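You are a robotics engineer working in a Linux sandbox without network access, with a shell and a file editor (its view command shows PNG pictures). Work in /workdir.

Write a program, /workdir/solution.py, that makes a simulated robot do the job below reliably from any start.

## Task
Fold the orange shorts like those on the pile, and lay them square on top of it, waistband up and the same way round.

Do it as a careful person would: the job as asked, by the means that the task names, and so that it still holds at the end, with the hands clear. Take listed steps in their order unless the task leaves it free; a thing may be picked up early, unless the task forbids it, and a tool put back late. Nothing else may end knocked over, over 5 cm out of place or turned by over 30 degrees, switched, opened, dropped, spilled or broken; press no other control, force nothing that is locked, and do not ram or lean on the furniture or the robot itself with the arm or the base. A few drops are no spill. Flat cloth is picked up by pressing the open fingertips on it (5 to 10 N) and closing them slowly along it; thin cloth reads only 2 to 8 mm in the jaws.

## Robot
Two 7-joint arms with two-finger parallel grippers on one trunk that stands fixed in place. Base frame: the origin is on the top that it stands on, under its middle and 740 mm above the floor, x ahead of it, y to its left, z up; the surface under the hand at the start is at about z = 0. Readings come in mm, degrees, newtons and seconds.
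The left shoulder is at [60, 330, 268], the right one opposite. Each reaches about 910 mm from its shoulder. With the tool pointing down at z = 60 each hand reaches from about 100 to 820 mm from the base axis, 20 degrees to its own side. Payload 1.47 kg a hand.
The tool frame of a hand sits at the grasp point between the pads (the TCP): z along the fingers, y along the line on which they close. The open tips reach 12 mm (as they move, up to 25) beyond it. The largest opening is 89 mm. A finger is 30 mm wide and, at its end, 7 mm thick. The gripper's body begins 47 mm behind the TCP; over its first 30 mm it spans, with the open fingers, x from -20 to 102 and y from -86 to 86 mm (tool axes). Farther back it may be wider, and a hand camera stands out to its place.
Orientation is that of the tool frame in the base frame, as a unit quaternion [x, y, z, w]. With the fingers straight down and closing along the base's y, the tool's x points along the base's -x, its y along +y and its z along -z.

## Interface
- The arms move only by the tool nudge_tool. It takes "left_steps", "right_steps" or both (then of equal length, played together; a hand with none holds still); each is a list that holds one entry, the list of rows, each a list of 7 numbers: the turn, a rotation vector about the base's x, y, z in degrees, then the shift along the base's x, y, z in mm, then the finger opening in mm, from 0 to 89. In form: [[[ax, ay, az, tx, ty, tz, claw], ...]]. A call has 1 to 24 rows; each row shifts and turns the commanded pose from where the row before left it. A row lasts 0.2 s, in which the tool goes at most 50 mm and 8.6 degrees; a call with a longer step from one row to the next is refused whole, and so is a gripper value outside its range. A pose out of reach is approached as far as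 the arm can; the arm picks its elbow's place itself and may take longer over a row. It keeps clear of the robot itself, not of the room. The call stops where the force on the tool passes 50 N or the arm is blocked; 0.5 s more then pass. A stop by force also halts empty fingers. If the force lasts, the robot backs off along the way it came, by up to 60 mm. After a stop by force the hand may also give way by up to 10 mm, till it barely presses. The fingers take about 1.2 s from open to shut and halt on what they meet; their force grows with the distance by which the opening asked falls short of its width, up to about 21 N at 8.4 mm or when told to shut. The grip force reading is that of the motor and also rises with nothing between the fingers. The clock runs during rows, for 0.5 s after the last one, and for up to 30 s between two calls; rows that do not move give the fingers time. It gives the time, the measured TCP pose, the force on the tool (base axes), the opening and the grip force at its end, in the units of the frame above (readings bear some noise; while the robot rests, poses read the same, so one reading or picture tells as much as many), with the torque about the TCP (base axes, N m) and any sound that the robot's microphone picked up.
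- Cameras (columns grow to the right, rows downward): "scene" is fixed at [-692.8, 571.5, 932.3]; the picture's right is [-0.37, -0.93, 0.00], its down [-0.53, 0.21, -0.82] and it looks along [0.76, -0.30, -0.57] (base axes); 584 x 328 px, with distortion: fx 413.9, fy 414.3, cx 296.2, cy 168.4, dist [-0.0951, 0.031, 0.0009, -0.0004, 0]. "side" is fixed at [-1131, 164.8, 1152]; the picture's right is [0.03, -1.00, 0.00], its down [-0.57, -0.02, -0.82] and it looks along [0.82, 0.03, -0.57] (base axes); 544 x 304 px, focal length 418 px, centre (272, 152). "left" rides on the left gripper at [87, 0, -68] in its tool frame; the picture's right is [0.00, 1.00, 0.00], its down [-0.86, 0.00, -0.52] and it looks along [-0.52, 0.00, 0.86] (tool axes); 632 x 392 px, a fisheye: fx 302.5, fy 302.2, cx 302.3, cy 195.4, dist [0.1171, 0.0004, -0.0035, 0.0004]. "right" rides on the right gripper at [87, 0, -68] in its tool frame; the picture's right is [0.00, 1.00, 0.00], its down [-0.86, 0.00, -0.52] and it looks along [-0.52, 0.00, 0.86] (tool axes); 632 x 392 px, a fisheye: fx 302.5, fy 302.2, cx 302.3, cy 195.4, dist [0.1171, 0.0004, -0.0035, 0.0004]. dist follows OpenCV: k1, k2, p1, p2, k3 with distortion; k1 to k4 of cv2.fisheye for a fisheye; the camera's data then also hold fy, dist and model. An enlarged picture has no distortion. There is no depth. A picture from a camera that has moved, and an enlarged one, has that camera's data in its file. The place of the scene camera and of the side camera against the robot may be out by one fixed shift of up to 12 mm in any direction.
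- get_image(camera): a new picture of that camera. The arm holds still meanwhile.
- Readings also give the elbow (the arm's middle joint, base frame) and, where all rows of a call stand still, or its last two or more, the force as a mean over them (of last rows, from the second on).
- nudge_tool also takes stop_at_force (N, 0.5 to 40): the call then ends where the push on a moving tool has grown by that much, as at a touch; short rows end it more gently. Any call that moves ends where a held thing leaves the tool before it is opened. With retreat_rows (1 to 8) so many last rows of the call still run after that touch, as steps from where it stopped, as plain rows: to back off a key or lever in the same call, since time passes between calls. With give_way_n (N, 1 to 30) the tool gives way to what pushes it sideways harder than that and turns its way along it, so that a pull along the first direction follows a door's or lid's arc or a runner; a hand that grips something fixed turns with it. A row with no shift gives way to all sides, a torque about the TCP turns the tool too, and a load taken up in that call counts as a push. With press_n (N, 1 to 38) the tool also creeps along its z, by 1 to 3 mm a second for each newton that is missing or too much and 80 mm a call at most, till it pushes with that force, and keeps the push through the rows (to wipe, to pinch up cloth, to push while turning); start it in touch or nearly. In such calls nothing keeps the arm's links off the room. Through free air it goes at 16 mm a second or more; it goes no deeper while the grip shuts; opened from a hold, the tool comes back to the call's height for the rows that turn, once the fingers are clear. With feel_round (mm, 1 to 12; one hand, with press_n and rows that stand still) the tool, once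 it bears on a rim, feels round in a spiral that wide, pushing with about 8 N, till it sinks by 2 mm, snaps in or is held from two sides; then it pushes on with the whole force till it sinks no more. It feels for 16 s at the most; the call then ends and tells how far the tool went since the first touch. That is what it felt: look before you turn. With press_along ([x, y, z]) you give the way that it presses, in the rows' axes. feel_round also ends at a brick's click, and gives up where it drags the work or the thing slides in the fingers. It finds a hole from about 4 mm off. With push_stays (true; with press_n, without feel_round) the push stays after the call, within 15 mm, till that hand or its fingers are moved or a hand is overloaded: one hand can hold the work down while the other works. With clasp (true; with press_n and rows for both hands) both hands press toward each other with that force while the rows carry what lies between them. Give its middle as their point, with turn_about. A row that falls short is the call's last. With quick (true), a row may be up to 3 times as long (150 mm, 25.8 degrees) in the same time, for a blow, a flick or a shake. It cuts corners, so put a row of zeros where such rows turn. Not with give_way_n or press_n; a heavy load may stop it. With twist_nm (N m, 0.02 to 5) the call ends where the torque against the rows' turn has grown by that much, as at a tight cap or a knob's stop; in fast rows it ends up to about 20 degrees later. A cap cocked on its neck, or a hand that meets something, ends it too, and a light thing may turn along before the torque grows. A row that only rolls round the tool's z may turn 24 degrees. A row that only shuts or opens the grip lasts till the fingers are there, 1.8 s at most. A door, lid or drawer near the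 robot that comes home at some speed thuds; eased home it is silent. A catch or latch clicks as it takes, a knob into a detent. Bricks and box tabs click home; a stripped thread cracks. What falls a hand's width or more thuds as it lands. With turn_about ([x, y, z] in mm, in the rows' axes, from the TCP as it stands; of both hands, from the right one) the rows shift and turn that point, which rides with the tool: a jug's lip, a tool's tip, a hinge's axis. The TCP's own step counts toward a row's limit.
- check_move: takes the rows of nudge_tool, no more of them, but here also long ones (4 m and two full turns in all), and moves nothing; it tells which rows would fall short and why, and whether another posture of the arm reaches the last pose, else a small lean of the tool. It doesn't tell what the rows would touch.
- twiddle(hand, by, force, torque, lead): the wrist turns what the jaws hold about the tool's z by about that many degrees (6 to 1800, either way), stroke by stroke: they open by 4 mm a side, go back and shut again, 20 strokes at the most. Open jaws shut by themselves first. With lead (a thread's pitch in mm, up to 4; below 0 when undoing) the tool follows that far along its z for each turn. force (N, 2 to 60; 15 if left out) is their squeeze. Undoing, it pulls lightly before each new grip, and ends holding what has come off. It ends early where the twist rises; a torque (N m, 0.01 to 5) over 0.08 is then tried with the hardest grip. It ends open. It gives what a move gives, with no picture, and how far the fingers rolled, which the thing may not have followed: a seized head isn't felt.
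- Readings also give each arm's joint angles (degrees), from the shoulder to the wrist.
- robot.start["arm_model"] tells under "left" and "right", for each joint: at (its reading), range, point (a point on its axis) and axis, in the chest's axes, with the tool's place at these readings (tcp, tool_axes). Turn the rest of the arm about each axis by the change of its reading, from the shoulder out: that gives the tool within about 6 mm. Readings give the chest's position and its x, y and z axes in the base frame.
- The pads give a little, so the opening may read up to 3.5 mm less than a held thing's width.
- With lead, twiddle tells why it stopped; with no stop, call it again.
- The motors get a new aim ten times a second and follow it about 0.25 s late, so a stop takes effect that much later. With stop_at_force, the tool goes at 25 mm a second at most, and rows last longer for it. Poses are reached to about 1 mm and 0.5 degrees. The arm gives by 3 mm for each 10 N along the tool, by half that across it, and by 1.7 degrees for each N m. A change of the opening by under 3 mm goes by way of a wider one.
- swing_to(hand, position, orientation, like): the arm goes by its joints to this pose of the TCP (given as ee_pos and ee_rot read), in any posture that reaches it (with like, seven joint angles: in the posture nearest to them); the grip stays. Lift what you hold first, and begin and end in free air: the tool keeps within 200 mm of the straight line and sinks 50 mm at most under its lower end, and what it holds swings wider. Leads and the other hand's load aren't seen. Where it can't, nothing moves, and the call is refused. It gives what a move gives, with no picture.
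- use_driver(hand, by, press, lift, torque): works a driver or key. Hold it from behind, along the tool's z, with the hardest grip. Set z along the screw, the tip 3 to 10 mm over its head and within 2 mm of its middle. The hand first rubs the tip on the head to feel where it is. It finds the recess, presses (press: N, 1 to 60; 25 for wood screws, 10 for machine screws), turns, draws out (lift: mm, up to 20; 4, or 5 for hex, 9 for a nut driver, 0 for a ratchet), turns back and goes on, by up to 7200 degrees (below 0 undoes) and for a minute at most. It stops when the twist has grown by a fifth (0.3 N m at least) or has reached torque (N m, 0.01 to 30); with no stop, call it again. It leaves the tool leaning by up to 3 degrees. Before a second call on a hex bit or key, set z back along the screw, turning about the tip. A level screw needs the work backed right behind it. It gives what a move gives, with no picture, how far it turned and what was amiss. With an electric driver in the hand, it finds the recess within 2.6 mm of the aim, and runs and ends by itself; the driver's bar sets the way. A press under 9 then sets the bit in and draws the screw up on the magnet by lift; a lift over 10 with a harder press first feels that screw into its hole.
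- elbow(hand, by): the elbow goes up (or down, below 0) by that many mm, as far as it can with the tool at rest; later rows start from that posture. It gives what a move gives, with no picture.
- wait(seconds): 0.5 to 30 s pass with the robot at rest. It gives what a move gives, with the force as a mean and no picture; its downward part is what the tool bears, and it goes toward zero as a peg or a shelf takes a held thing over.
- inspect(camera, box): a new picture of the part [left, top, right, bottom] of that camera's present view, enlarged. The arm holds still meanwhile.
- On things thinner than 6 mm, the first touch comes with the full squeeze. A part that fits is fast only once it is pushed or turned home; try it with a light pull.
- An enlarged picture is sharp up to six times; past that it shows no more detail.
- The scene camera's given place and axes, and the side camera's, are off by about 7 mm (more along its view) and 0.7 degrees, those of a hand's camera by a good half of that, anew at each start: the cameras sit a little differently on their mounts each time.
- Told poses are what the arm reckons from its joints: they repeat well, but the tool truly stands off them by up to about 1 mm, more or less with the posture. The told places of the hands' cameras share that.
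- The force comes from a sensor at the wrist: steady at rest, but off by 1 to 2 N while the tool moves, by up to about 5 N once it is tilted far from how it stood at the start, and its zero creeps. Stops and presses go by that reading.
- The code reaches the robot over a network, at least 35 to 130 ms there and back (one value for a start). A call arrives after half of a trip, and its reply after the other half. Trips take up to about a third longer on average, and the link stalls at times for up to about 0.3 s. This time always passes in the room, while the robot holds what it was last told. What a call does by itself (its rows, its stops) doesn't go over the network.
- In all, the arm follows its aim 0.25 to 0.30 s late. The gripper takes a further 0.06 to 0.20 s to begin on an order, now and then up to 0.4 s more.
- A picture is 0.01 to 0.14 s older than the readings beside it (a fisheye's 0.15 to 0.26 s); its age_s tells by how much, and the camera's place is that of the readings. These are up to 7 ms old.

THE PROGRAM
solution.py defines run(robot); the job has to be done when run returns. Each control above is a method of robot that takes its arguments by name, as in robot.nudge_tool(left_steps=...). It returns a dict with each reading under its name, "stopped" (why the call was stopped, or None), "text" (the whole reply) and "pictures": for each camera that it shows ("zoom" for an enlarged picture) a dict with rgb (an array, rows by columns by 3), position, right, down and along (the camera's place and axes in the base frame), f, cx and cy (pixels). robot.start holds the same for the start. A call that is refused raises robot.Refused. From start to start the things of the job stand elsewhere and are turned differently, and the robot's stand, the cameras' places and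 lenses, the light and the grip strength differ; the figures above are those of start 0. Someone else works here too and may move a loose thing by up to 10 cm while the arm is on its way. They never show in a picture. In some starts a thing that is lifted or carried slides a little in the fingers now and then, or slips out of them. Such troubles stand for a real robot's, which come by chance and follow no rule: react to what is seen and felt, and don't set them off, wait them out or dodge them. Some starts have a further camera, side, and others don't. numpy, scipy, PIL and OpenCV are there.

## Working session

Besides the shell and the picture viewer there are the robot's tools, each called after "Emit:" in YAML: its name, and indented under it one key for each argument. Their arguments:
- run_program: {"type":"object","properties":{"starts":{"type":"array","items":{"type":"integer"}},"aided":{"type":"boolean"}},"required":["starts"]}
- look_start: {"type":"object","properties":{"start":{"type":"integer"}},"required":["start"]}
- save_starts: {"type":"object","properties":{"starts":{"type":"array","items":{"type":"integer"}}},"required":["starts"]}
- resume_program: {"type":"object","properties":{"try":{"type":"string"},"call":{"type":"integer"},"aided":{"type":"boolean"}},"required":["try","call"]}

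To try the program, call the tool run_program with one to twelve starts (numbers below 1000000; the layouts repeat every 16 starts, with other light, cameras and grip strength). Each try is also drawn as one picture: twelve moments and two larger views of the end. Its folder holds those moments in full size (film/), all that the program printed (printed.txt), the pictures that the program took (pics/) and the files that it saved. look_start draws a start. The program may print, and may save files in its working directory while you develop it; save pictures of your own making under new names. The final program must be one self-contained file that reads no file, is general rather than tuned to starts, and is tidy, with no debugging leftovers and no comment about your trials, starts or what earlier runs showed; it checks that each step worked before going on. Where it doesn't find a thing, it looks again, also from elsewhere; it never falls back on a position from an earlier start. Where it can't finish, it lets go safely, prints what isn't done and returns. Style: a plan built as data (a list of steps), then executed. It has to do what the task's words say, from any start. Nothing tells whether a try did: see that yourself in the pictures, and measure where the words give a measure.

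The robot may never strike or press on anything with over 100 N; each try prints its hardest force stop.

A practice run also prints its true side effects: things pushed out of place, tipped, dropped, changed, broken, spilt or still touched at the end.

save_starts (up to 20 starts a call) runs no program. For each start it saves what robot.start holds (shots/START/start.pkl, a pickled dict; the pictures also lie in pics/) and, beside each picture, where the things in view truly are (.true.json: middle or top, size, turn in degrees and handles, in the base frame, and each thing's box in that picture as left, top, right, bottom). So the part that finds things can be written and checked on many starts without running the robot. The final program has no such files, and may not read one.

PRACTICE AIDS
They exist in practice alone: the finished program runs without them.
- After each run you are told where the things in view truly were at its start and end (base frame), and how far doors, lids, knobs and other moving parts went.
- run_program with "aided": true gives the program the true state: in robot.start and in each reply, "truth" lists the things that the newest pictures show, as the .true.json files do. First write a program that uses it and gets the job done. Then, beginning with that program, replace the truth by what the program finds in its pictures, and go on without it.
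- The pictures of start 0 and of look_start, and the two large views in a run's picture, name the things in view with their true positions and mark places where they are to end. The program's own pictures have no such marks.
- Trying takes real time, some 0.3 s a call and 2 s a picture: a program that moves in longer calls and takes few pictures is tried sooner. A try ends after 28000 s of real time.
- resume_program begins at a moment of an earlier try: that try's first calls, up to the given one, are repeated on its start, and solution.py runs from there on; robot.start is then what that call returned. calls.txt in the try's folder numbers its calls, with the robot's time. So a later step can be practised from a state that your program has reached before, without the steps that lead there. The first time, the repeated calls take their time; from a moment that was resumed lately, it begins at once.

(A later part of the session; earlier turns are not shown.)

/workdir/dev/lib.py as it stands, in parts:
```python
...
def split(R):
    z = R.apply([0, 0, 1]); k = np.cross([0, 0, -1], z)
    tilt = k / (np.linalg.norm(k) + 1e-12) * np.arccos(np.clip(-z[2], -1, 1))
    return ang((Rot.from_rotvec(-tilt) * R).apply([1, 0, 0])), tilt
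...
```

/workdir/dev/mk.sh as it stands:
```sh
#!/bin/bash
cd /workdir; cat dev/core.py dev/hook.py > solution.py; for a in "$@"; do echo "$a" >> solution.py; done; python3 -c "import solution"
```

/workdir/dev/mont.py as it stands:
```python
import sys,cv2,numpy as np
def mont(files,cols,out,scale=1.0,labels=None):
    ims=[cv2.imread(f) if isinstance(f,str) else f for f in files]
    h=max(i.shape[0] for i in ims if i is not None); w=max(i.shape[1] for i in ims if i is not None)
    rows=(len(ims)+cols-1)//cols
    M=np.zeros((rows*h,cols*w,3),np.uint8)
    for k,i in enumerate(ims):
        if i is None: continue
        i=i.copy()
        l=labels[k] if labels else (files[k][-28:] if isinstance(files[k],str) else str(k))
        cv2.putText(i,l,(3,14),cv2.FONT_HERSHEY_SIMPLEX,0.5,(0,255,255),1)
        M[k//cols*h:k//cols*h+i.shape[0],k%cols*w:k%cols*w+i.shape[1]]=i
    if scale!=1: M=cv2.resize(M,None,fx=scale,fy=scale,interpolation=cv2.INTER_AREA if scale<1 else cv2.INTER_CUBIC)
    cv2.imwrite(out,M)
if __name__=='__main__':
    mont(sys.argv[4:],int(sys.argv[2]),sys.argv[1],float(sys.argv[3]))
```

```bash
cd /workdir; sed -n 355,580p dev/core.py
```

```text
        def over(hand, z):
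            edge, inward, yaw, lean = grips[hand]
            pose = Pose(edge + inward * (depth - opening / 2), z, yaw, lean, opening)
            dip = np.abs(pose.rotation.as_matrix()[2, :2]) @ [12, opening / 2]
            return pose.but(z=z + dip)

        for hand in grips:
            pose = over(hand, 200)
            self.swing(hand, pose.but(xy=np.array([min(pose.xy[0], FAR - 170), pose.xy[1]])))
        self.follow([{h: over(h, floor + 110) for h in grips}, {h: over(h, floor + 5) for h in grips}], step=35)
        count = int(np.ceil(opening / 8))
        travel = (opening - 4) / count
        rows = {h: [[0] * 6 + [opening]] * 2
                + [[0, 0, 0, *(grips[h][1] * travel / 2), 0, opening - travel * (i + 1)] for i in range(count)]
                + [[0] * 7] for h in grips}
        self.play(rows, press_n=7, press_along=[0, 0, -1])
        if any(self.width(h) < EMPTY for h in grips):
            raise Trouble('the pinch caught no cloth')
        self.holding = set(grips)

    def let_go(self, away, stroke=15):
        """Open, and draw the fingers off the flaps that they held. away: hand -> way out of the cloth."""
        poses = {h: self.now(h).but(grip=32) for h in away}
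        self.follow([{h: p.but(z=p.z + 4) for h, p in poses.items()},
                     {h: p.but(xy=p.xy + away[h] * stroke, z=p.z + 28) for h, p in poses.items()},
                     {h: p.but(xy=p.xy + away[h] * stroke / 2, z=p.z + 150, lean=p.lean / 3) for h, p in poses.items()}])

    def park(self, hand):
        rest = Pose(SHOULDER[hand] + [280, 0], 320, 0, grip=45)
        if length(self.now(hand).tcp - rest.tcp) > 15:
            self.swing(hand, rest)


# ---------------------------------------------------------------- the job

class Job:
    def __init__(self, robot):
        self.robot, self.arms = robot, Arms(robot)
        self.mount = {}                             # the cameras' places in their tool frames
        for hand in HANDS:
            pose = self.arms.now(hand)
            self.mount[hand] = pose.rotation.inv().apply(robot.start['pictures'][hand]['position'] - pose.tcp)
        self.squint = {h: np.zeros(2) for h in HANDS}    # how far each camera's aim is off, in radians
        self.pile = self.pile_size = self.pile_top = None
        self.shorts = None                          # as last seen
        self.held = []                              # where they were held last

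    # ---- looking

    def look(self, hand, at, height, yaw):
        """Put a hand's camera above a place and take a picture."""
        pose = Pose(np.zeros(2), 0, yaw, 20 * unit(yaw), 45)
        offset = pose.tcp + pose.rotation.apply(self.mount[hand])
        self.arms.swing(hand, pose.but(xy=at - offset[:2], z=height - offset[2]))
        return self.straighten(hand, self.robot.get_image(camera=hand)['pictures'][hand])

    def straighten(self, hand, picture):
        yaw = self.arms.now(hand).yaw
        shift = self.squint[hand] @ np.array([unit(yaw), unit(yaw + 90)])
        turn = Rotation.from_rotvec([-shift[1], shift[0], 0])
        return {**picture, **{axis: turn.apply(picture[axis]) for axis in ('right', 'down', 'along')}}

    def close_up(self, hand, picture, cloth, z, without=None):
        """The same patch from an enlarged picture."""
        pixels = project(picture, np.c_[cloth.rim, np.full(len(cloth.rim), z)])
        size = np.array(picture['rgb'].shape[1::-1])
        box = np.r_[np.maximum(pixels.min(0) - 12, 0), np.minimum(pixels.max(0) + 12, size)]
        zoom = self.robot.inspect(camera=hand, box=[int(b) for b in box])['pictures']['zoom']
        low, high = cloth.rim.min(0), cloth.rim.max(0)
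        found = Map(self.straighten(hand, zoom), (low + high) / 2, (high - low).max() / 2 + 30, z, 1.0).cloths(without)
        return found[0] if found else cloth

    def lookouts(self):
        yield 'right', MIDDLE - [15, 0], 620, 0
        yield 'right', np.array([230., 40.]), 520, 65
        yield 'right', np.array([330., -480.]), 560, -60
        yield 'left', np.array([380., 250.]), 560, 0
        yield 'left', np.array([230., -40.]), 520, -65

    def see_shorts(self, near=None, height=620, z=6):
        """Look for the shorts, first where they should be, then all over the table."""
        without = self.pile.place(FOLDED * 1.15 - [14, 16]) if self.pile else None
        views = list(self.lookouts())
        if near is not None:
            views.insert(0, self.view_of(near, height))
        for view in views:
            for _ in range(3):
                hand, at = view[:2]
                self.arms.park(OTHER[hand])
                picture = self.look(*view)
                found = Map(picture, at, 480, z, 2.5).cloths(without)
                if not found:
                    break
                cloth = min(found, key=lambda c: length(c.centre - at))
                better = self.view_of(cloth.centre, min(view[2] + 60 * (not cloth.whole), 640))
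                if cloth.whole and length(better[1] - at) < 110:
                    self.shorts = self.close_up(hand, picture, cloth, z, without)
                    return self.shorts
                view = better
        raise Trouble('the shorts are nowhere to be seen')

    @staticmethod
    def view_of(xy, height):
        """Hand, place, height and yaw for a look at a place from above."""
        hand = 'right' if length(xy - SHOULDER['right']) < 600 else 'left'
        out = np.clip(length(xy - SHOULDER[hand]), 300, 520)
        at = SHOULDER[hand] + out * direction(xy - SHOULDER[hand])
        return hand, at - [15, 0], height, (0 if xy[0] > 300 else bearing(hand, xy))

    def see_pile(self, near, z):
        """The pile from straight above, with the wrist on the side away from the robot."""
        hand = 'right' if near[1] < 0 else 'left'
        picture = self.look(hand, near + [25, 0], z + 370, SIDE[hand] * 165)
        found = Map(picture, near, 260, z, 2.0).cloths()
        if not found:
            raise Trouble('the pile is not where it was')
        return self.close_up(hand, picture, min(found, key=lambda c: length(c.centre - near)), z)

    # ---- steps

    def find_things(self):
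        """Tell the pile from the loose shorts by its outline."""
        for hand in HANDS:
            self.arms.park(hand)
        self.arms.follow([{h: self.arms.now(h).but(grip=45) for h in HANDS}])
        patches = []
        for view in self.lookouts():
            self.arms.park(OTHER[view[0]])
            for cloth in Map(self.look(*view), view[1], 480, 30, 2.5).cloths():
                if all(length(cloth.centre - c.centre) > 150 for c in patches):
                    patches.append(cloth)
            if len(patches) >= 2:
                break
        else:
            raise Trouble('the pile and the shorts are not both to be seen')
        for cloth in sorted(patches, key=lambda c: -c.fit(FOLDED, (1, -1))[1]):
            frame, overlap = self.see_pile(cloth.centre, 40).fit(FOLDED, (1, -1))
            if overlap > 0.87:
                self.pile = frame
                self.shorts = max((c for c in patches if c is not cloth), key=lambda c: len(c.points))
                return
        raise Trouble('no pile of folded shorts is to be seen')

    def open_out(self):
        """Hang the shorts by their far ends, again and again, till the waist lies open."""
        cornered = False
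        for _ in range(9):
            cloth = self.see_shorts(self.shorts.centre if not self.held else MIDDLE, 620 if self.held else 520)
            if self.waist_corners(cloth):
                return
            if len(self.held) == 2:
                across = left_of(direction(self.held[0] - self.held[1]))
                far = self.farthest(cloth, np.abs((cloth.rim - self.held[0]) @ across))
                kept = max(self.held, key=lambda p: length(p - far))
            elif self.held:
                kept = self.held[0]
                far = self.farthest(cloth, length(cloth.rim - kept))
            else:
                kept, far = None, self.farthest(cloth, cloth.rim @ direction(MIDDLE + [40, 0] - cloth.centre))
            ends = None
            if cornered:
                beside = np.where(length(cloth.rim - kept) < 60, length(cloth.rim - far), -length(cloth.rim - kept))
                ends = self.share([far, self.farthest(cloth, beside)])
            if ends:
                self.spread(cloth, ends)
            else:
                cornered = bool(self.held)
                self.draw_out(cloth, far)
        raise Trouble('the shorts would not open out')

    @staticmethod
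    def farthest(cloth, score):
        """The point of the rim with the best score that a hand can reach."""
        for point in cloth.rim[np.argsort(-score)]:
            inside = point + 15 * direction(cloth.centre - point)
            if any(reaches(h, inside) for h in HANDS) and all(length(point - post) > 125 for post in POSTS):
                return point
        raise Trouble('the shorts are out of reach')

    @staticmethod
    def share(points):
        """Deal two points out to the hands so that the arms do not cross; None if they can't be reached."""
        for left, right in sorted((points, points[::-1]), key=lambda p: p[1][1] - p[0][1]):
            crossed = bearing('right', right) > bearing('right', left) - 8 and bearing('left', left) < bearing('left', right) + 8
            if reaches('left', left) and reaches('right', right) and not crossed and length(left - right) > 150:
                return {'left': left, 'right': right}

    def draw_out(self, cloth, edge):
        """Lift the shorts by one point and trail them out on the table: their far end is then a corner."""
        inward = cloth.inward(edge)
        hand = 'right' if reaches('right', edge + 15 * inward) else 'left'
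        self.arms.park(OTHER[hand])
        yaw = angle_of(inward) + choose_yaws({hand: [(edge, angle_of(inward))]})[hand]
        self.arms.pinch({hand: (edge, inward, yaw, 5 * inward)}, 32)
        self.trail(hand)

    def trail(self, hand):
        start, end = MIDDLE + [-70, 125], MIDDLE + ([80, -295] if hand == 'right' else [60, -130])
        way, pose = direction(end - start), self.arms.now(hand)
        yaw = min((angle_of(way) + turn for turn in (90, -90)), key=lambda a: abs(wrap(a - bearing(hand, end))))
        hung = Pose(start, 470, yaw, 25 * unit(bearing(hand, start)))
        lifted = pose.but(xy=pose.xy + 0.25 * (start - pose.xy), z=max(pose.z, 330), lean=hung.lean / 2)
        self.arms.follow([{hand: lifted}, {hand: hung}], step=45)
        self.arms.shake(way)
        self.arms.follow([{hand: hung.but(z=430)}, {hand: Pose(end, 12, yaw)}])
        self.arms.let_go({hand: way})
        self.held = [end + 30 * way]

    def take_up(self, edges, inwards, depth, span, closing, place):
        """Pinch two points, and hang the shorts across in front of the robot and shake them.

        closing: hand -> the direction in which its jaws are to close then. Gives the hands' poses.
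        """
        line = wrap(90 - angle_of(edges['left'] - edges['right']))
        goals = {h: place + [0, SIDE[h] * span / 2] for h in HANDS}
        ways = {h: angle_of(inwards[h]) for h in HANDS}
        ends = {h: ways[h] + line + wrap(closing[h] - ways[h] - line, 180) for h in HANDS}
        turns = choose_yaws({h: [(edges[h], ways[h]), (goals[h], ends[h]), (goals[h] - [90, 0], ends[h])] for h in HANDS})
        self.arms.pinch({h: (edges[h], inwards[h], ways[h] + turns[h], 5 * inwards[h]) for h in HANDS}, depth)
        poses = {h: self.arms.now(h) for h in HANDS}
        apart = min(length(poses['left'].xy - poses['right'].xy), span)
        middle = (poses['left'].xy + poses['right'].xy) / 2
        path = [{h: Pose(middle + (place - middle) * part + SIDE[h] * apart / 2 * unit(90 - line * (1 - part)), z,
                         ways[h] + turns[h] + (ends[h] - ways[h]) * part) for h in HANDS}
                for part, z in ((0.1, 130), (0.4, 280), (0.7, 360), (1, 390))]
```

```bash
cd /workdir; dev/mk.sh; wc solution.py
```

```text
  908  5413 45195 solution.py
```

Emit:
run_program:
  starts: [0,1,4,6,9,13]
  aided: true

```text
start 0: the program ran to its end; ended at 706 s after 318 calls; force stops 0; side effects: none; picture: runs/016_start0/film.png
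truly, at the start (base frame, mm): orange shorts middle [103.0, 160.0, 27.0], its own corners (two of the hem, then the upper outer ends) [[103.0, 207.0, 2.0], [101.0, 107.0, 1.0], [94.0, 103.0, 32.0], [47.0, 115.0, 2.0]], the middle of its top edge [113.0, 78.0, 28.0], 27% lying open; blue plug middle [499.0, 581.0, 7.0], turned -90.0 degrees; blue t-shirt middle [340.0, 260.0, 29.0], its own corners (two of the hem, then the upper outer ends) [[442.0, 212.0, 2.0], [343.0, 324.0, 1.0], [343.0, 303.0, 20.0], [376.0, 181.0, 1.0]], the middle of its top edge [272.0, 283.0, 5.0], 21% lying open
truly, at the end (base frame, mm): orange shorts middle [469.0, -82.0, 12.0], its own corners (two of the hem, then the upper outer ends) [[523.0, -192.0, 22.0], [537.0, 140.0, 6.0], [364.0, 22.0, 1.0], [384.0, -184.0, 3.0]], the middle of its top edge [411.0, -95.0, 3.0], 55% lying open; blue t-shirt middle [340.0, 261.0, 29.0], its own corners (two of the hem, then the upper outer ends) [[442.0, 212.0, 2.0], [343.0, 324.0, 1.0], [343.0, 303.0, 20.0], [376.0, 182.0, 1.0]], the middle of its top edge [272.0, 283.0, 5.0], 21% lying open
lay them flat: the cloth slipped out of the fingers
open the shorts out: a hand did not get to its place
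open the shorts out: the shorts would not open out
open the shorts out: a hand did not get to its place
Not done: open the shorts out; lay them flat; check the camera; measure the pile; fold leg on leg; fold the legs up; look at the pile again; lay them on the pile; check the pile; take the hands away

start 1: the program ran to its end; ended at 897 s after 366 calls; force stops 0; side effects: none; picture: runs/016_start1/film.png
truly, at the start (base frame, mm): orange shorts middle [101.0, 160.0, 33.0], its own corners (two of the hem, then the upper outer ends) [[142.0, 154.0, 1.0], [124.0, 235.0, 2.0], [73.0, 198.0, 1.0], [75.0, 157.0, 1.0]], the middle of its top edge [1.0, 145.0, 6.0], 25% lying open; blue t-shirt middle [340.0, 260.0, 29.0], its own corners (two of the hem, then the upper outer ends) [[442.0, 212.0, 2.0], [343.0, 324.0, 1.0], [343.0, 303.0, 20.0], [376.0, 181.0, 1.0]], the middle of its top edge [272.0, 283.0, 5.0], 21% lying open; blue plug middle [499.0, 581.0, 7.0], turned -90.0 degrees
truly, at the end (base frame, mm): orange shorts middle [483.0, -31.0, 14.0], its own corners (two of the hem, then the upper outer ends) [[524.0, -269.0, 20.0], [295.0, 43.0, 11.0], [553.0, 142.0, 7.0], [423.0, -19.0, 13.0]], the middle of its top edge [452.0, 77.0, 7.0], 44% lying open; blue t-shirt middle [338.0, 261.0, 28.0], its own corners (two of the hem, then the upper outer ends) [[442.0, 213.0, 2.0], [343.0, 324.0, 1.0], [343.0, 303.0, 20.0], [367.0, 183.0, 1.0]], the middle of its top edge [272.0, 284.0, 5.0], 21% lying open
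open the shorts out: a hand did not get to its place
while letting go: a hand did not get to its place
open the shorts out: a hand did not get to its place
open the shorts out: the shorts would not open out
open the shorts out: the shorts would not open out
Not done: open the shorts out; lay them flat; check the camera; measure the pile; fold leg on leg; fold the legs up; look at the pile again; lay them on the pile; check the pile; take the hands away

start 4: the program ran to its end; ended at 1022 s after 426 calls; force stops 0; side effects: none; picture: runs/016_start4/film.png
truly, at the start (base frame, mm): orange shorts middle [45.0, 150.0, 33.0], its own corners (two of the hem, then the upper outer ends) [[4.0, 156.0, 1.0], [22.0, 75.0, 2.0], [73.0, 112.0, 1.0], [71.0, 153.0, 1.0]], the middle of its top edge [145.0, 165.0, 6.0], 25% lying open; blue plug middle [449.0, 581.0, 7.0], turned -90.0 degrees; blue t-shirt middle [290.0, 260.0, 29.0], its own corners (two of the hem, then the upper outer ends) [[392.0, 212.0, 2.0], [293.0, 324.0, 1.0], [293.0, 303.0, 20.0], [326.0, 181.0, 1.0]], the middle of its top edge [222.0, 283.0, 5.0], 21% lying open
truly, at the end (base frame, mm): orange shorts middle [495.0, -8.0, 12.0], its own corners (two of the hem, then the upper outer ends) [[314.0, 40.0, 12.0], [574.0, -199.0, 2.0], [425.0, 8.0, 20.0], [573.0, 135.0, 20.0]], the middle of its top edge [490.0, 106.0, 27.0], 49% lying open; blue t-shirt middle [290.0, 261.0, 27.0], its own corners (two of the hem, then the upper outer ends) [[392.0, 213.0, 2.0], [293.0, 324.0, 1.0], [293.0, 303.0, 20.0], [326.0, 181.0, 1.0]], the middle of its top edge [222.0, 283.0, 5.0], 21% lying open
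open the shorts out: the shorts would not open out
open the shorts out: the shorts would not open out
open the shorts out: the shorts would not open out
open the shorts out: the pinch caught no cloth
Not done: open the shorts out; lay them flat; check the camera; measure the pile; fold leg on leg; fold the legs up; look at the pile again; lay them on the pile; check the pile; take the hands away

start 6: the program ran to its end; ended at 760 s after 321 calls; force stops 0; side effects: none; picture: runs/016_start6/film.png
truly, at the start (base frame, mm): orange shorts middle [95.0, 150.0, 33.0], its own corners (two of the hem, then the upper outer ends) [[54.0, 156.0, 1.0], [72.0, 75.0, 2.0], [123.0, 112.0, 1.0], [121.0, 153.0, 1.0]], the middle of its top edge [195.0, 165.0, 6.0], 25% lying open; blue plug middle [499.0, 581.0, 7.0], turned -90.0 degrees; blue t-shirt middle [340.0, 260.0, 29.0], its own corners (two of the hem, then the upper outer ends) [[442.0, 212.0, 2.0], [343.0, 324.0, 1.0], [343.0, 303.0, 20.0], [376.0, 181.0, 1.0]], the middle of its top edge [272.0, 283.0, 5.0], 21% lying open
truly, at the end (base frame, mm): orange shorts middle [483.0, -84.0, 11.0], its own corners (two of the hem, then the upper outer ends) [[301.0, -99.0, 13.0], [541.0, 126.0, 13.0], [404.0, -108.0, 33.0], [561.0, -253.0, 7.0]], the middle of its top edge [447.0, -200.0, 12.0], 46% lying open; blue t-shirt middle [339.0, 260.0, 28.0], its own corners (two of the hem, then the upper outer ends) [[442.0, 212.0, 2.0], [343.0, 324.0, 1.0], [343.0, 303.0, 20.0], [376.0, 181.0, 1.0]], the middle of its top edge [272.0, 283.0, 5.0], 21% lying open
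check the camera: a hand did not get to its place
lay them flat: the cloth slipped out of the fingers
open the shorts out: the shorts would not open out
open the shorts out: the shorts would not open out
Not done: open the shorts out; lay them flat; check the camera; measure the pile; fold leg on leg; fold the legs up; look at the pile again; lay them on the pile; check the pile; take the hands away

start 9: the program ran to its end; ended at 696 s after 293 calls; force stops 0; side effects: none; picture: runs/016_start9/film.png
truly, at the start (base frame, mm): orange shorts middle [51.0, 160.0, 33.0], its own corners (two of the hem, then the upper outer ends) [[92.0, 154.0, 1.0], [74.0, 235.0, 2.0], [23.0, 198.0, 1.0], [25.0, 157.0, 1.0]], the middle of its top edge [-49.0, 145.0, 6.0], 25% lying open; blue t-shirt middle [290.0, 261.0, 29.0], its own corners (two of the hem, then the upper outer ends) [[392.0, 213.0, 2.0], [293.0, 324.0, 1.0], [293.0, 303.0, 20.0], [326.0, 181.0, 1.0]], the middle of its top edge [222.0, 283.0, 5.0], 21% lying open; blue plug middle [449.0, 581.0, 7.0], turned -90.0 degrees
truly, at the end (base frame, mm): orange shorts middle [400.0, -78.0, 6.0], its own corners (two of the hem, then the upper outer ends) [[550.0, -270.0, 20.0], [544.0, 108.0, 23.0], [239.0, 54.0, 14.0], [253.0, -165.0, 6.0]], the middle of its top edge [244.0, -70.0, 4.0], 89% lying open; blue t-shirt middle [293.0, 270.0, 27.0], its own corners (two of the hem, then the upper outer ends) [[400.0, 230.0, 2.0], [293.0, 327.0, 1.0], [292.0, 309.0, 21.0], [340.0, 201.0, 1.0]], the middle of its top edge [222.0, 283.0, 5.0], 21% lying open; blue plug middle [449.0, 581.0, 7.0], turned -90.0 degrees
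lay them flat: the cloth slipped out of the fingers
open the shorts out: the cloth slipped out of the fingers
open the shorts out: the shorts would not open out
check the camera: a hand did not get to its place
Not done: check the camera; measure the pile; fold leg on leg; fold the legs up; look at the pile again; lay them on the pile; check the pile; take the hands away

start 13: the program ran to its end; ended at 328 s after 150 calls; force stops 0; side effects: none; picture: runs/016_start13/film.png
truly, at the start (base frame, mm): orange shorts middle [101.0, 160.0, 33.0], its own corners (two of the hem, then the upper outer ends) [[142.0, 154.0, 1.0], [124.0, 235.0, 2.0], [73.0, 198.0, 1.0], [75.0, 157.0, 1.0]], the middle of its top edge [1.0, 145.0, 6.0], 25% lying open; blue t-shirt middle [340.0, 260.0, 29.0], its own corners (two of the hem, then the upper outer ends) [[442.0, 212.0, 2.0], [343.0, 324.0, 1.0], [343.0, 303.0, 20.0], [376.0, 181.0, 1.0]], the middle of its top edge [272.0, 283.0, 5.0], 21% lying open; blue plug middle [499.0, 581.0, 7.0], turned -90.0 degrees
truly, at the end (base frame, mm): orange shorts middle [409.0, -76.0, 6.0], its own corners (two of the hem, then the upper outer ends) [[556.0, -255.0, 16.0], [562.0, 106.0, 19.0], [247.0, 51.0, 11.0], [263.0, -168.0, 2.0]], the middle of its top edge [247.0, -69.0, 3.0], 91% lying open; blue t-shirt middle [339.0, 261.0, 28.0], its own corners (two of the hem, then the upper outer ends) [[442.0, 213.0, 2.0], [343.0, 324.0, 1.0], [343.0, 303.0, 20.0], [376.0, 181.0, 1.0]], the middle of its top edge [272.0, 283.0, 5.0], 21% lying open
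lay them flat: the cloth slipped out of the fingers
check the camera: a hand did not get to its place
check the camera: a hand did not get to its place
check the camera: a hand did not get to its place
Not done: check the camera; measure the pile; fold leg on leg; fold the legs up; look at the pile again; lay them on the pile; check the pile; take the hands away
```

```bash
cd /workdir; cut -c1-190 runs/016_start0/log.txt | head -150
```

```text
## find the shorts and the pile t=0 real=0 call=0
   1 swing t=4 l[340,330,345] F[0,0,0] w88.8 q[0,-39,0,131,0,87,0] 
   2 swing t=8 r[340,-330,345] F[0,0,0] w88.8 q[0,-39,0,131,0,87,0] 
   3 nudge t=9 l[340,330,345] F[0,0,0] w44.4 q[0,-39,0,131,0,87,0] r[340,-330,345] F[0,0,0] w45.3 q[0,-39,0,131,0,87,0] 
   4 swing t=11 r[325,-65,527] F[0,0,-1] w45.3 q[32,-22,16,92,-9,95,46] 
  fit folded [226, -363] -94.4 -1 iou 0.746 gap 34
  fit folded [-17, 212] 29.1 -1 iou 0.505 gap 66
   6 swing t=14 r[200,-446,317] F[-1,0,0] w45.3 q[-28,-47,4,139,-10,103,138] 
 pile m01 [115, -495] [([121, -509, 38], -89.0), ([113, -520, 22], -88.0), ([117, -513, 7], -90.0)] T[[103,207,2],[101,107,1],[94,103,32],[47,115,2]] n[113,78,28] open 0.27 top 81.0
  fit folded [215, -399] -178.7 1 iou 0.961 gap 10
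## open the shorts out t=14 real=32 call=8
   9 swing t=18 r[91,121,427] F[0,1,0] w45.3 q[83,-19,3,110,0,69,1] 
 seen m02 [99, 158] area 30 T[[103,207,2],[101,107,1],[94,103,32],[47,115,2]] n[113,78,28] open 0.27 top 81.0
  fit flat [4, 109] 50.0 1 iou 0.276 gap 138
 > draw_out
   12 swing t=19 r[187,87,226] F[0,0,0] w45.3 q[61,-7,10,125,7,61,5] 
   13 nudge t=21 r[187,88,33] F[0,0,3] w45.3 q[60,15,11,136,4,29,6] 
   14 nudge t=28 r[169,99,31] F[2,-1,7] w6.3 q[62,16,12,136,4,28,9] 
   15 nudge t=32 r[323,50,490] F[0,0,-1] w3.6 q[49,-18,5,101,3,72,33] 
   16 nudge t=34 r[323,50,490] F[0,0,-1] w3.6 q[49,-18,5,101,2,73,34] 
   17 nudge t=38 r[481,-360,38] F[-1,1,2] w3.6 q[28,14,-31,138,15,31,-35] 
   18 nudge t=40 r[482,-367,187] F[0,0,0] w31.5 q[29,-7,-33,131,-5,55,-21] 
   19 swing t=42 r[325,-66,527] F[0,0,0] w31.5 q[33,-22,16,92,-9,95,46] 
 seen m03 [427, -153] area 57 T[[347,25,12],[378,-225,29],[409,-305,10],[407,-80,32]] n[407,-199,22] open 0.51 top 50.0
  fit flat [304, -83] -22.9 1 iou 0.521 gap 136
 > draw_out
   22 swing t=44 r[346,20,227] F[0,0,0] w31.5 q[38,-3,15,120,-5,64,13] 
   23 nudge t=46 r[347,20,32] F[0,0,0] w45.6 q[38,18,13,131,-16,34,23] 
   24 nudge t=50 r[361,4,26] F[0,-1,6] w3.3 q[37,18,12,132,-17,32,21] 
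   25 nudge t=53 r[323,50,489] F[0,1,-1] w3.3 q[30,-20,19,101,9,72,29] 
   26 nudge t=56 r[323,50,490] F[0,0,-1] w3.3 q[31,-19,18,101,9,72,29] 
   27 nudge t=60 r[480,-361,36] F[0,1,0] w3.3 q[12,12,-16,139,7,29,-28] 
   28 nudge t=62 r[482,-367,186] F[0,0,0] w32.1 q[12,-6,-16,131,-2,55,-23] 
   29 swing t=64 r[325,-65,527] F[0,1,0] w32.1 q[30,-22,17,92,-8,95,45] 
 seen m04 [401, -165] area 62 T[[490,-379,8],[376,-83,1],[327,37,6],[452,-92,2]] n[431,-19,7] open 0.57 top 44.0
  fit flat [433, -12] -114.9 1 iou 0.573 gap 163
 > spread
   32 swing t=66 l[326,33,226] F[0,0,-1] w44.4 q[28,-17,17,135,9,58,50] 
   33 swing t=69 r[486,-379,227] F[0,0,0] w32.1 q[-16,-6,8,123,5,65,-32] 
   34 nudge t=71 l[325,34,31] F[0,0,0] w44.4 q[28,8,19,148,1,20,55] r[485,-379,32] F[-1,0,0] w44.1 q[-15,14,7,136,5,32,-34] 
   35 nudge t=74 l[331,12,28] F[0,2,8] w2.7 q[30,12,18,144,-2,20,59] r[480,-362,26] F[0,-1,8] w3.3 q[-14,14,8,137,5,31,-32] 
   36 nudge t=78 l[328,116,411] F[0,-1,-1] w2.7 q[31,-24,6,110,2,94,-8] r[328,-244,412] F[0,1,0] w3.3 q[-1,-36,11,118,7,98,-36] 
   37 nudge t=80 l[328,116,411] F[0,0,-1] w2.7 q[32,-24,5,110,2,94,-8] r[328,-244,411] F[0,1,0] w3.3 q[-1,-36,12,118,7,98,-36] 
   38 nudge t=84 l[545,116,36] F[0,0,1] w2.7 q[22,28,2,114,-2,38,-20] r[546,-244,36] F[0,1,0] w3.3 q[-6,23,16,123,-11,35,-27] 
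   39 nudge t=86 l[550,122,186] F[0,0,0] w32.1 q[21,14,2,107,-1,59,-22] r[550,-249,187] F[0,0,0] w32.4 q[-8,8,19,115,-3,58,-34] 
   40 swing t=88 l[340,330,345] F[0,0,0] w32.1 q[0,-38,0,131,0,88,0] 
   41 swing t=91 r[325,-66,527] F[0,1,0] w32.4 q[31,-22,16,93,-9,95,45] 
 seen m05 [427, -32] area 64 T[[563,-253,15],[274,33,2],[551,126,14],[428,0,2]] n[483,70,1] open 0.58 top 43.0
  fit flat [264, -44] -2.3 1 iou 0.585 gap 117
 > spread
   44 swing t=93 l[260,31,226] F[0,0,0] w32.1 q[61,-23,-2,140,-6,60,-25] 
   45 swing t=96 r[512,-251,227] F[-1,0,0] w32.4 q[12,0,-4,117,5,66,-34] 
   46 nudge t=98 l[261,31,32] F[0,0,0] w44.1 q[58,3,-1,153,-12,22,-19] r[552,-251,32] F[0,0,0] w44.4 q[10,25,-2,119,8,39,-38] 
   47 nudge t=105 l[281,30,28] F[-2,0,7] w2.7 q[56,5,-2,152,-11,21,-23] r[542,-236,26] F[0,-1,7] w4.5 q[12,24,-2,122,8,37,-36] 
   48 nudge t=108 l[329,117,412] F[0,0,0] w2.7 q[43,-23,-4,109,-2,94,-5] r[327,-244,410] F[-1,0,0] w4.5 q[16,-35,1,118,1,97,-28] 
   49 nudge t=110 l[330,117,411] F[0,0,-1] w2.7 q[44,-23,-4,109,-2,94,-5] r[328,-244,410] F[0,1,0] w4.5 q[16,-35,1,118,0,98,-28] 
   50 nudge t=114 l[546,116,36] F[0,0,0] w2.7 q[34,28,-11,114,8,39,-27] r[546,-244,36] F[0,0,1] w4.5 q[12,22,-2,123,1,36,-36] 
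   51 nudge t=116 l[551,122,186] F[0,0,0] w31.5 q[34,14,-12,106,4,60,-24] r[550,-250,186] F[0,0,0] w31.5 q[11,7,-2,115,0,58,-36] 
   52 swing t=118 l[340,330,345] F[0,0,0] w31.5 q[0,-39,0,131,0,87,0] 
   53 swing t=121 r[325,-66,527] F[0,0,0] w31.5 q[31,-22,16,93,-9,95,45] 
 seen m06 [413, -49] area 87 T[[565,-255,20],[542,118,3],[261,51,9],[307,-150,1]] n[275,-74,7] open 0.78 top 35.0
  fit flat [253, -58] -1.3 1 iou 0.799 gap 79
## lay them flat t=121 real=1058 call=55
  fit flat [253, -58] -1.3 1 iou 0.799 gap 79
   56 swing t=125 l[258,30,226] F[0,0,0] w31.5 q[35,-25,22,140,5,60,147] 
   57 swing t=127 r[271,-144,226] F[0,0,0] w31.5 q[10,-48,28,153,20,68,110] 
   58 nudge t=129 l[258,29,32] F[0,0,0] w35.7 q[28,3,28,153,-15,22,165] r[272,-143,32] F[0,0,0] w35.7 q[3,-15,48,169,23,19,114] 
   59 nudge t=136 l[273,28,30] F[-2,-1,7] w6.3 q[27,5,27,152,-17,22,164] r[288,-142,26] F[-2,0,7] w6.9 q[-4,-10,51,168,16,15,117] 
   60 nudge t=137 l[282,29,74] F[1,-2,4] w2.4 q[24,-3,30,150,-3,31,151] r[294,-142,71] F[2,4,4] w0.0 q[2,-22,44,164,24,31,110] STOP stopped in row 3 (right hand): the held thing left the too
!!  Trouble('the cloth slipped out of the fingers')
 > recover
   61 nudge t=140 r[292,-144,203] F[0,0,0] w44.7 q[5,-43,31,153,21,63,107] 
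   62 swing t=143 r[340,-330,345] F[0,0,0] w44.7 q[0,-39,0,131,0,87,0] 
   63 nudge t=146 l[323,67,493] F[0,0,-1] w2.1 q[43,-34,1,113,1,77,71] 
   64 nudge t=149 l[323,68,492] F[0,0,-1] w2.1 q[44,-34,0,113,0,77,72] 
   65 nudge t=152 l[461,-195,37] F[0,0,0] w2.1 q[50,50,5,74,-4,56,82] 
   66 nudge t=154 l[463,-201,187] F[0,0,0] w32.1 q[50,44,5,61,-3,75,81] 
## open the shorts out t=154 real=1367 call=66
   67 swing t=157 l[339,330,345] F[0,0,0] w32.1 q[0,-39,0,131,0,88,0] 
   68 swing t=158 r[325,-65,527] F[0,1,0] w44.7 q[32,-22,16,93,-9,95,46] 
 seen m07 [362, -42] area 50 T[[230,26,1],[438,-18,5],[485,-194,10],[472,-32,6]] n[481,-94,1] open 0.45 top 49.0
  fit flat [369, 86] -107.9 1 iou 0.466 gap 176
 > draw_out
   71 swing t=160 r[236,57,227] F[0,0,0] w44.7 q[68,-7,0,124,-5,65,30] 
   72 nudge t=162 r[237,56,32] F[0,0,0] w45.6 q[66,14,1,136,-9,33,34] 
   73 nudge t=165 r[253,42,28] F[0,0,7] w3.6 q[64,13,0,138,-9,30,31] 
   74 nudge t=168 r[322,50,488] F[0,1,-2] w3.6 q[56,-18,-1,101,0,73,36] 
   75 nudge t=171 r[322,50,489] F[0,0,-1] w3.6 q[56,-18,0,101,0,73,36] 
   76 nudge t=175 r[480,-360,37] F[0,0,1] w3.6 q[37,15,-40,139,19,31,-38] 
   77 nudge t=177 r[483,-367,187] F[0,0,0] w31.5 q[44,-9,-48,130,-8,56,-19] 
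   78 swing t=179 r[325,-66,527] F[0,1,0] w31.5 q[32,-22,16,92,-9,95,46] 
 seen m08 [397, -168] area 61 T[[455,-372,20],[417,7,1],[379,-69,1],[362,-262,2]] n[411,-184,2] open 0.55 top 42.0
  fit flat [242, -102] -16.6 1 iou 0.550 gap 98
 > spread
   81 swing t=182 l[392,42,226] F[0,0,0] w32.1 q[18,-9,21,127,8,58,44] 
   82 swing t=184 r[447,-388,227] F[0,0,0] w31.5 q[-18,-15,6,133,7,62,-4] 
   83 nudge t=187 l[392,41,32] F[0,0,0] w44.1 q[20,14,19,139,-4,24,51] r[447,-390,33] F[0,0,0] w43.5 q[-17,8,6,145,10,27,-7] 
   84 nudge t=190 l[396,21,29] F[-1,2,8] w5.7 q[22,17,19,136,-5,24,53] r[453,-370,28] F[-1,0,7] w4.8 q[-14,9,7,145,10,25,-4] 
   85 nudge t=194 l[329,114,411] F[0,0,0] w3.6 q[24,-24,10,109,4,94,-10] r[329,-245,411] F[0,1,0] w4.5 q[6,-35,7,118,4,97,-32] 
   86 nudge t=197 l[329,114,411] F[0,0,-1] w3.6 q[24,-24,11,110,4,94,-10] r[329,-245,411] F[-1,1,-1] w4.5 q[5,-35,8,117,4,98,-33] 
   87 nudge t=201 l[545,114,37] F[0,0,2] w3.6 q[16,28,8,114,-7,38,-16] r[546,-246,35] F[-1,0,1] w4.5 q[0,22,10,123,-7,35,-30] 
   88 nudge t=203 l[550,120,186] F[0,0,0] w31.5 q[14,14,10,106,-3,60,-20] r[551,-250,185] F[-1,0,0] w31.5 q[-2,8,12,115,-2,58,-34] 
   89 swing t=205 l[340,330,345] F[0,1,0] w31.5 q[1,-39,-1,131,0,87,0] 
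   90 swing t=207 r[325,-66,528] F[0,0,0] w31.5 q[32,-22,16,92,-9,95,46] 
 seen m09 [428, -32] area 69 T[[547,-242,24],[552,99,2],[305,97,10],[343,-96,2]] n[360,-14,2] open 0.62 top 40.0
  fit flat [281, -9] -11.7 1 iou 0.644 gap 81
 > spread
   93 swing t=210 l[511,111,227] F[0,0,0] w31.5 q[26,7,-2,108,5,66,-24] 
   94 swing t=212 r[300,-108,226] F[0,0,0] w31.5 q[20,-34,22,147,12,61,105] 
   95 nudge t=215 l[562,110,32] F[0,0,0] w43.5 q[23,32,-1,108,7,43,-29] r[299,-108,33] F[0,0,0] w43.5 q[11,-4,34,162,1,16,116] 
   96 nudge t=222 l[550,95,30] F[0,1,7] w6.0 q[24,31,0,109,8,42,-27] r[320,-101,27] F[-1,0,6] w6.0 q[8,1,33,158,-8,16,120] 
   97 nudge t=226 l[328,85,410] F[0,0,0] w3.9 q[34,-20,7,106,2,94,-5] r[329,-215,412] F[0,0,0] w2.7 q[34,-33,-7,116,-4,97,-17] 
   98 nudge t=227 l[329,83,415] F[0,0,0] w3.9 q[34,-20,7,106,2,94,-4] r[330,-214,415] F[-1,1,-1] w2.7 q[34,-33,-7,115,-4,97,-17] 
   99 nudge t=229 l[330,114,415] F[0,-4,-1] w3.9 q[32,-23,4,108,2,94,-8] r[330,-243,415] F[0,5,0] w2.7 q[33,-35,-9,117,-5,98,-20] 
   100 nudge t=231 l[331,114,415] F[0,-4,-1] w3.9 q[34,-23,3,108,1,94,-8] r[330,-245,415] F[0,4,0] w2.7 q[33,-35,-10,117,-5,98,-20] 
   101 nudge t=236 l[546,114,37] F[-1,-3,2] w3.9 q[25,28,-1,114,1,39,-21] r[546,-243,36] F[-1,4,1] w3.3 q[29,23,-19,123,14,36,-45] 
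   102 nudge t=238 l[550,120,186] F[0,0,0] w32.1 q[24,14,0,106,0,60,-22] r[550,-250,186] F[0,0,0] w32.1 q[31,8,-22,115,4,58,-38] 
   103 swing t=240 l[340,330,344] F[0,0,0] w32.1 q[0,-39,0,131,0,87,0] 
   104 swing t=242 r[325,-66,527] F[0,0,0] w32.1 q[32,-22,16,93,-9,95,46] 
 seen m10 [458, -71] area 60 T[[360,-127,1],[544,125,5],[431,-86,51],[533,-224,23]] n[436,-138,7] open 0.54 top 54.0
  fit flat [320, -78] 6.4 1 iou 0.548 gap 104
 > spread
   107 swing t=244 l[512,137,227] F[0,0,0] w32.1 q[15,6,6,110,4,67,-29] 
   108 swing t=246 r[321,-77,227] F[0,0,0] w32.1 q[49,-22,-2,140,-6,60,-27] 
   109 nudge t=248 l[562,138,32] F[0,0,0] w44.4 q[14,30,6,110,2,42,-31] r[322,-76,33] F[0,1,0] w44.1 q[46,3,-2,153,-11,22,-22] 
   110 nudge t=256 l[549,125,30] F[0,1,7] w3.9 q[15,29,6,112,2,40,-30] r[341,-80,27] F[-2,0,7] w6.3 q[45,6,-3,151,-11,21,-24] 
   111 nudge t=259 l[327,79,410] F[0,0,0] w3.9 q[24,-20,14,106,5,94,-7] r[329,-210,412] F[-1,0,0] w2.4 q[33,-33,-6,116,-3,96,-17] 
   112 nudge t=260 l[331,79,416] F[0,0,0] w3.9 q[24,-20,14,105,4,94,-7] r[330,-210,415] F[0,1,0] w2.4 q[33,-32,-6,115,-3,97,-17] 
   113 nudge t=262 l[329,115,414] F[0,-1,0] w3.9 q[23,-24,11,109,4,95,-11] r[329,-245,414] F[0,2,0] w2.4 q[32,-35,-8,117,-5,98,-21] 
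   114 nudge t=264 l[330,115,414] F[0,-1,-1] w3.9 q[23,-24,11,109,4,95,-11] r[330,-244,415] F[0,1,0] w2.4 q[32,-35,-8,117,-5,98,-21] 
   115 nudge t=268 l[545,115,36] F[-1,-1,2] w3.9 q[16,28,9,114,-7,39,-16] r[546,-244,36] F[-1,1,0] w2.4 q[28,23,-18,123,11,35,-43] 
   116 nudge t=270 l[550,120,186] F[0,0,0] w32.1 q[14,14,11,106,-3,60,-20] r[551,-250,186] F[0,0,0] w32.4 q[29,8,-20,115,3,57,-38] 
   117 swing t=272 l[340,330,345] F[0,0,0] w32.1 q[1,-39,-1,131,0,87,0] 
   118 swing t=274 r[325,-66,527] F[0,0,0] w32.4 q[32,-22,16,93,-9,95,46] 
 seen m11 [444, -77] area 74 T[[482,-232,20],[540,111,5],[376,104,9],[323,-96,4]] n[334,-22,1] open 0.66 top 46.0
  fit flat [289, -108] 7.8 1 iou 0.658 gap 76
 > spread
   121 swing t=277 l[511,125,227] F[0,0,0] w32.1 q[24,6,-2,109,5,66,-26] 
   122 swing t=280 r[305,-99,226] F[0,1,0] w32.4 q[20,-32,23,145,10,61,127] 
   123 nudge t=283 l[559,123,32] F[0,1,2] w44.1 q[22,31,-1,109,7,43,-31] r[304,-100,32] F[0,0,0] w43.5 q[10,-2,35,159,-8,19,143] 
   124 nudge t=285 l[548,110,33] F[1,2,8] w6.3 q[23,29,0,111,7,41,-29] r[326,-99,27] F[-2,-1,9] w10.8 q[8,3,33,156,-15,19,146] 
   125 nudge t=290 l[327,85,410] F[0,-1,0] w5.1 q[32,-20,8,106,3,94,-6] r[329,-216,412] F[0,1,-1] w10.8 q[36,-34,-8,116,-5,97,-16] 
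   126 nudge t=291 l[330,85,415] F[0,0,0] w5.1 q[32,-20,8,106,2,94,-5] r[330,-216,415] F[0,1,-1] w10.8 q[36,-33,-8,116,-5,97,-16] 
   127 nudge t=293 l[330,114,416] F[0,-2,0] w5.1 q[31,-23,5,108,2,95,-8] r[330,-244,415] F[-1,3,0] w10.8 q[37,-36,-12,117,-7,98,-19] 
   128 nudge t=295 l[330,115,415] F[0,-2,0] w5.1 q[32,-23,4,109,2,94,-8] r[330,-245,414] F[0,2,0] w10.8 q[36,-36,-11,117,-7,98,-19] 
   129 nudge t=299 l[545,114,37] F[-1,-1,3] w5.7 q[24,27,0,114,0,38,-21] r[546,-244,36] F[-1,1,1] w10.8 q[31,24,-21,123,14,36,-45] 
   130 nudge t=301 l[550,121,186] F[0,0,0] w31.5 q[22,14,1,107,0,59,-22] r[550,-250,186] F[0,0,0] w31.5 q[32,8,-24,115,4,58,-39] 
   131 swing t=303 l[340,330,344] F[0,0,0] w31.5 q[0,-39,0,131,0,87,0] 
   132 swing t=305 r[325,-66,527] F[0,0,0] w31.5 q[32,-22,16,92,-9,95,46] 
 seen m12 [460, -86] area 57 T[[371,-126,2],[531,108,4],[432,-68,44],[525,-238,25]] n[445,-135,10] open 0.51 top 45.0
```

```bash
cd /workdir; for s in 0 1 4 6 9 13; do echo == $s; grep -E '^(##|!!|END| >)|STOP|REFUSED' runs/016_start$s/log.txt | cut -c1-170 | tr '\n' '|' | sed 's/ > draw_out/D/g; s/ > spread/S/g; s/ > recover/R/g; s/|##/\n##/g'; echo; done
```

```text
== 0
## find the shorts and the pile t=0 real=0 call=0
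## open the shorts out t=14 real=32 call=8|D|D|S|S
## lay them flat t=121 real=1058 call=55|   60 nudge t=137 l[282,29,74] F[1,-2,4] w2.4 q[24,-3,30,150,-3,31,151] r[294,-142,71] F[2,4,4] w0.0 q[2,-22,44,164,24,31,110] STOP stopped in row 3 (right hand): the hel|!!  Trouble('the cloth slipped out of the fingers')|R
## open the shorts out t=154 real=1367 call=66|D|S|S|S|S|S|S|   REFUSED swing_to it found no way there; nothing moved {'hand': 'left', 'position': [369.78653208968217, -65.43677215787243, 226.82229379274213], 'like': [51.8116507430|!!  Trouble('a hand did not get to its place')|R
## open the shorts out t=343 real=2874 call=153|D|D|S|S|S|S|S|S|S|!!  Trouble('the shorts would not open out')|R
## open the shorts out t=614 real=4648 call=275|D|D|S|S|   REFUSED swing_to it found no way there; nothing moved {'hand': 'left', 'position': [343.31105229645203, -32.341981421309825, 226.82229379274213], 'like': [51.775561487|!!  Trouble('a hand did not get to its place')|R|END real=5119|
== 1
## find the shorts and the pile t=0 real=0 call=0
## open the shorts out t=15 real=30 call=8|D|D|S|S|S|S|S|S|!!  Trouble('a hand did not get to its place')|R
## open the shorts out t=245 real=2122 call=110|   REFUSED swing_to it found no way there; nothing moved {'hand': 'left', 'position': [340.0, 330.0, 345.0], 'like': [-0.0, -20.0, 0.0, 120.0, 0.0, 80.0, 0.0], 'orientati|!!  Trouble('a hand did not get to its place')|R
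## open the shorts out t=265 real=2320 call=119|D|S|S|S|   165 nudge t=379 l[330,104,415] F[0,-4,-1] w3.6 q[31,-22,7,108,3,94,-8] r[329,-233,414] F[0,4,-1] w3.6 q[46,-36,-16,116,-9,98,-13] STOP stopped in row 4 (right hand): t|S|S|S|S|S|!!  Trouble('the shorts would not open out')|R
## open the shorts out t=602 real=4834 call=249|D|D|S|S|S|   304 nudge t=745 l[330,108,416] F[-1,-6,-2] w3.1 q[44,-23,-4,108,-1,94,-4] r[330,-238,414] F[0,5,-1] w3.1 q[13,-34,4,117,2,97,-29] STOP stopped in row 3 (left hand): th|S|S|S|S|!!  Trouble('the shorts would not open out')|R|END real=6532|
== 4
## find the shorts and the pile t=0 real=0 call=0
## open the shorts out t=14 real=30 call=8|D|D|S|S|S|S|S|S|S|!!  Trouble('the shorts would not open out')|R
## open the shorts out t=279 real=2269 call=115|D|D|S|S|   158 nudge t=381 l[330,80,414] F[0,-4,-1] w2.8 q[31,-19,9,105,3,94,-5] r[330,-209,414] F[0,5,-1] w3.6 q[36,-32,-8,115,-4,97,-16] STOP stopped in row 3 (right hand): the|S|S|S|S|S|!!  Trouble('the shorts would not open out')|R
## open the shorts out t=572 real=4442 call=236|D|D|S|S|S|S|S|S|S|!!  Trouble('the shorts would not open out')|R
## open the shorts out t=858 real=6220 call=354|D|D|S|S|S|S|!!  Trouble('the pinch caught no cloth')|R|END real=7101|
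== 6
## find the shorts and the pile t=0 real=0 call=0
## open the shorts out t=16 real=32 call=8|D|D|S
## lay them flat t=98 real=806 call=49|   REFUSED swing_to it found no way there; nothing moved {'hand': 'right', 'position': [333.2408552226444, -221.99383887980406, 226.47367082175148], 'like': [21.493031819
## check the camera t=126 real=1045 call=62|   REFUSED swing_to it found no way there; nothing moved {'hand': 'right', 'position': [414.6512831854927, -12.946213894399474, 527.189899485427], 'like': [41.46900925835|!!  Trouble('a hand did not get to its place')|R
## open the shorts out t=132 real=1053 call=67
## lay them flat t=135 real=1060 call=70|   75 nudge t=150 l[278,40,128] F[0,0,0] w0.0 q[53,-13,0,148,-2,43,-36] r[272,-168,127] F[0,0,-1] w2.4 q[13,-38,27,165,20,50,114] STOP stopped in row 4 (left hand): the h|!!  Trouble('the cloth slipped out of the fingers')|R
## open the shorts out t=169 real=1380 call=81|D|S|S|S|S|   137 nudge t=310 l[329,109,415] F[0,-4,-1] w3.3 q[31,-23,6,108,2,94,172] r[330,-239,414] F[0,5,-1] w3.3 q[34,-35,-10,117,-5,98,-19] STOP stopped in row 4 (right hand): |S|S|S|S|!!  Trouble('the shorts would not open out')|R
## open the shorts out t=462 real=3809 call=203|D|D|S|S|S|   258 nudge t=598 l[330,112,416] F[1,-4,-1] w2.7 q[47,-23,-6,109,-2,94,-4] r[330,-241,415] F[0,5,-1] w2.7 q[12,-34,4,117,3,98,-30] STOP stopped in row 3 (right hand): th|S|S|   285 nudge t=669 l[329,97,414] F[1,-3,-1] w4.5 q[31,-21,7,107,3,94,-7] r[330,-227,415] F[0,3,-1] w4.8 q[34,-34,-8,116,-4,97,-19] STOP stopped in row 5 (left hand): the |S|S|!!  Trouble('the shorts would not open out')|R|END real=5571|
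== 9
## find the shorts and the pile t=0 real=0 call=0
## open the shorts out t=14 real=30 call=8|D|D|S
## lay them flat t=97 real=833 call=45|   50 nudge t=114 l[277,26,122] F[1,-2,2] w0.0 q[32,-11,24,147,5,41,139] r[269,-158,121] F[0,0,1] w2.1 q[13,-37,30,165,23,49,115] STOP stopped in row 4 (left hand): the h|!!  Trouble('the cloth slipped out of the fingers')|R
## open the shorts out t=133 real=1135 call=56|D|S|S|S|   100 nudge t=240 l[378,103,388] F[-2,0,0] w3.5 q[31,-16,4,107,1,89,-9] r[316,-202,390] F[0,0,0] w0.0 q[32,-36,-3,122,-2,94,14] STOP stopped in row 16 (right hand): the |!!  Trouble('the cloth slipped out of the fingers')|R
## open the shorts out t=254 real=2149 call=106|D|S|S|S|S|S|S|S|S|!!  Trouble('the shorts would not open out')|R
## open the shorts out t=576 real=4493 call=240|D|D|S
## lay them flat t=659 real=4952 call=276
## check the camera t=690 real=5123 call=288|   REFUSED swing_to it found no way there; nothing moved {'hand': 'right', 'position': [414.3018926164107, -13.647633230449213, 526.8081896502579], 'like': [41.4329026164|!!  Trouble('a hand did not get to its place')|R|END real=5131|
== 13
## find the shorts and the pile t=0 real=0 call=0
## open the shorts out t=15 real=30 call=8|D|D|S
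## lay them flat t=94 real=782 call=45|   50 nudge t=109 l[299,36,130] F[2,-2,5] w0.0 q[61,-10,-10,146,-4,43,-41] r[278,-157,129] F[0,2,1] w2.0 q[9,-37,32,163,24,50,116] STOP stopped in row 4 (left hand): the |!!  Trouble('the cloth slipped out of the fingers')|R
## open the shorts out t=126 real=1074 call=56|D|S
## lay them flat t=176 real=1484 call=81
## check the camera t=241 real=1968 call=105|   REFUSED swing_to it found no way there; nothing moved {'hand': 'right', 'position': [413.61486294759817, -13.58653802527083, 526.7817853299921], 'like': [41.4943809677|!!  Trouble('a hand did not get to its place')|R
## open the shorts out t=248 real=1978 call=110
## lay them flat t=251 real=1986 call=113
## check the camera t=282 real=2209 call=125|   REFUSED swing_to it found no way there; nothing moved {'hand': 'right', 'position': [413.61486294759817, -13.58653802527083, 526.7817853299921], 'like': [41.4943809677|!!  Trouble('a hand did not get to its place')|R
## open the shorts out t=288 real=2220 call=130
## lay them flat t=291 real=2229 call=133
## check the camera t=321 real=2441 call=145|   REFUSED swing_to it found no way there; nothing moved {'hand': 'right', 'position': [413.61486294759817, -13.58653802527083, 526.7817853299921], 'like': [41.4943809677|!!  Trouble('a hand did not get to its place')|R|END real=2451|
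```

```bash
cd /workdir; cat > dev/maps.py <<'E'
import sys,glob,cv2,numpy as np
sys.path.insert(0,'/workdir/dev')
from mont import mont
ims=[];lab=[]
size=int(sys.argv[2])
for d in sys.argv[3:]:
    d,_,rng=d.partition(':')
    fs=sorted(glob.glob(f'/workdir/runs/{d}/m*_*.png'))
    if rng:
        a,b=[int(x) for x in rng.split('-')]; fs=[f for f in fs if a<=int(f.split('/m')[-1][:2])<=b]
    for f in fs:
        i=cv2.imread(f); S=480
        if i.shape[0]<S:
            p=S-i.shape[0]; i=cv2.copyMakeBorder(i,p//2,p-p//2,p//2,p-p//2,cv2.BORDER_CONSTANT)
        ims.append(cv2.resize(i,(size,size),interpolation=cv2.INTER_AREA)); lab.append(d.split('start')[-1]+' '+f.split('/')[-1][:3])
mont(ims,int(sys.argv[1]),'/workdir/dev/m1.png',labels=lab)
E
python3 dev/maps.py 7 260 016_start0
```

```text
(no output)
```

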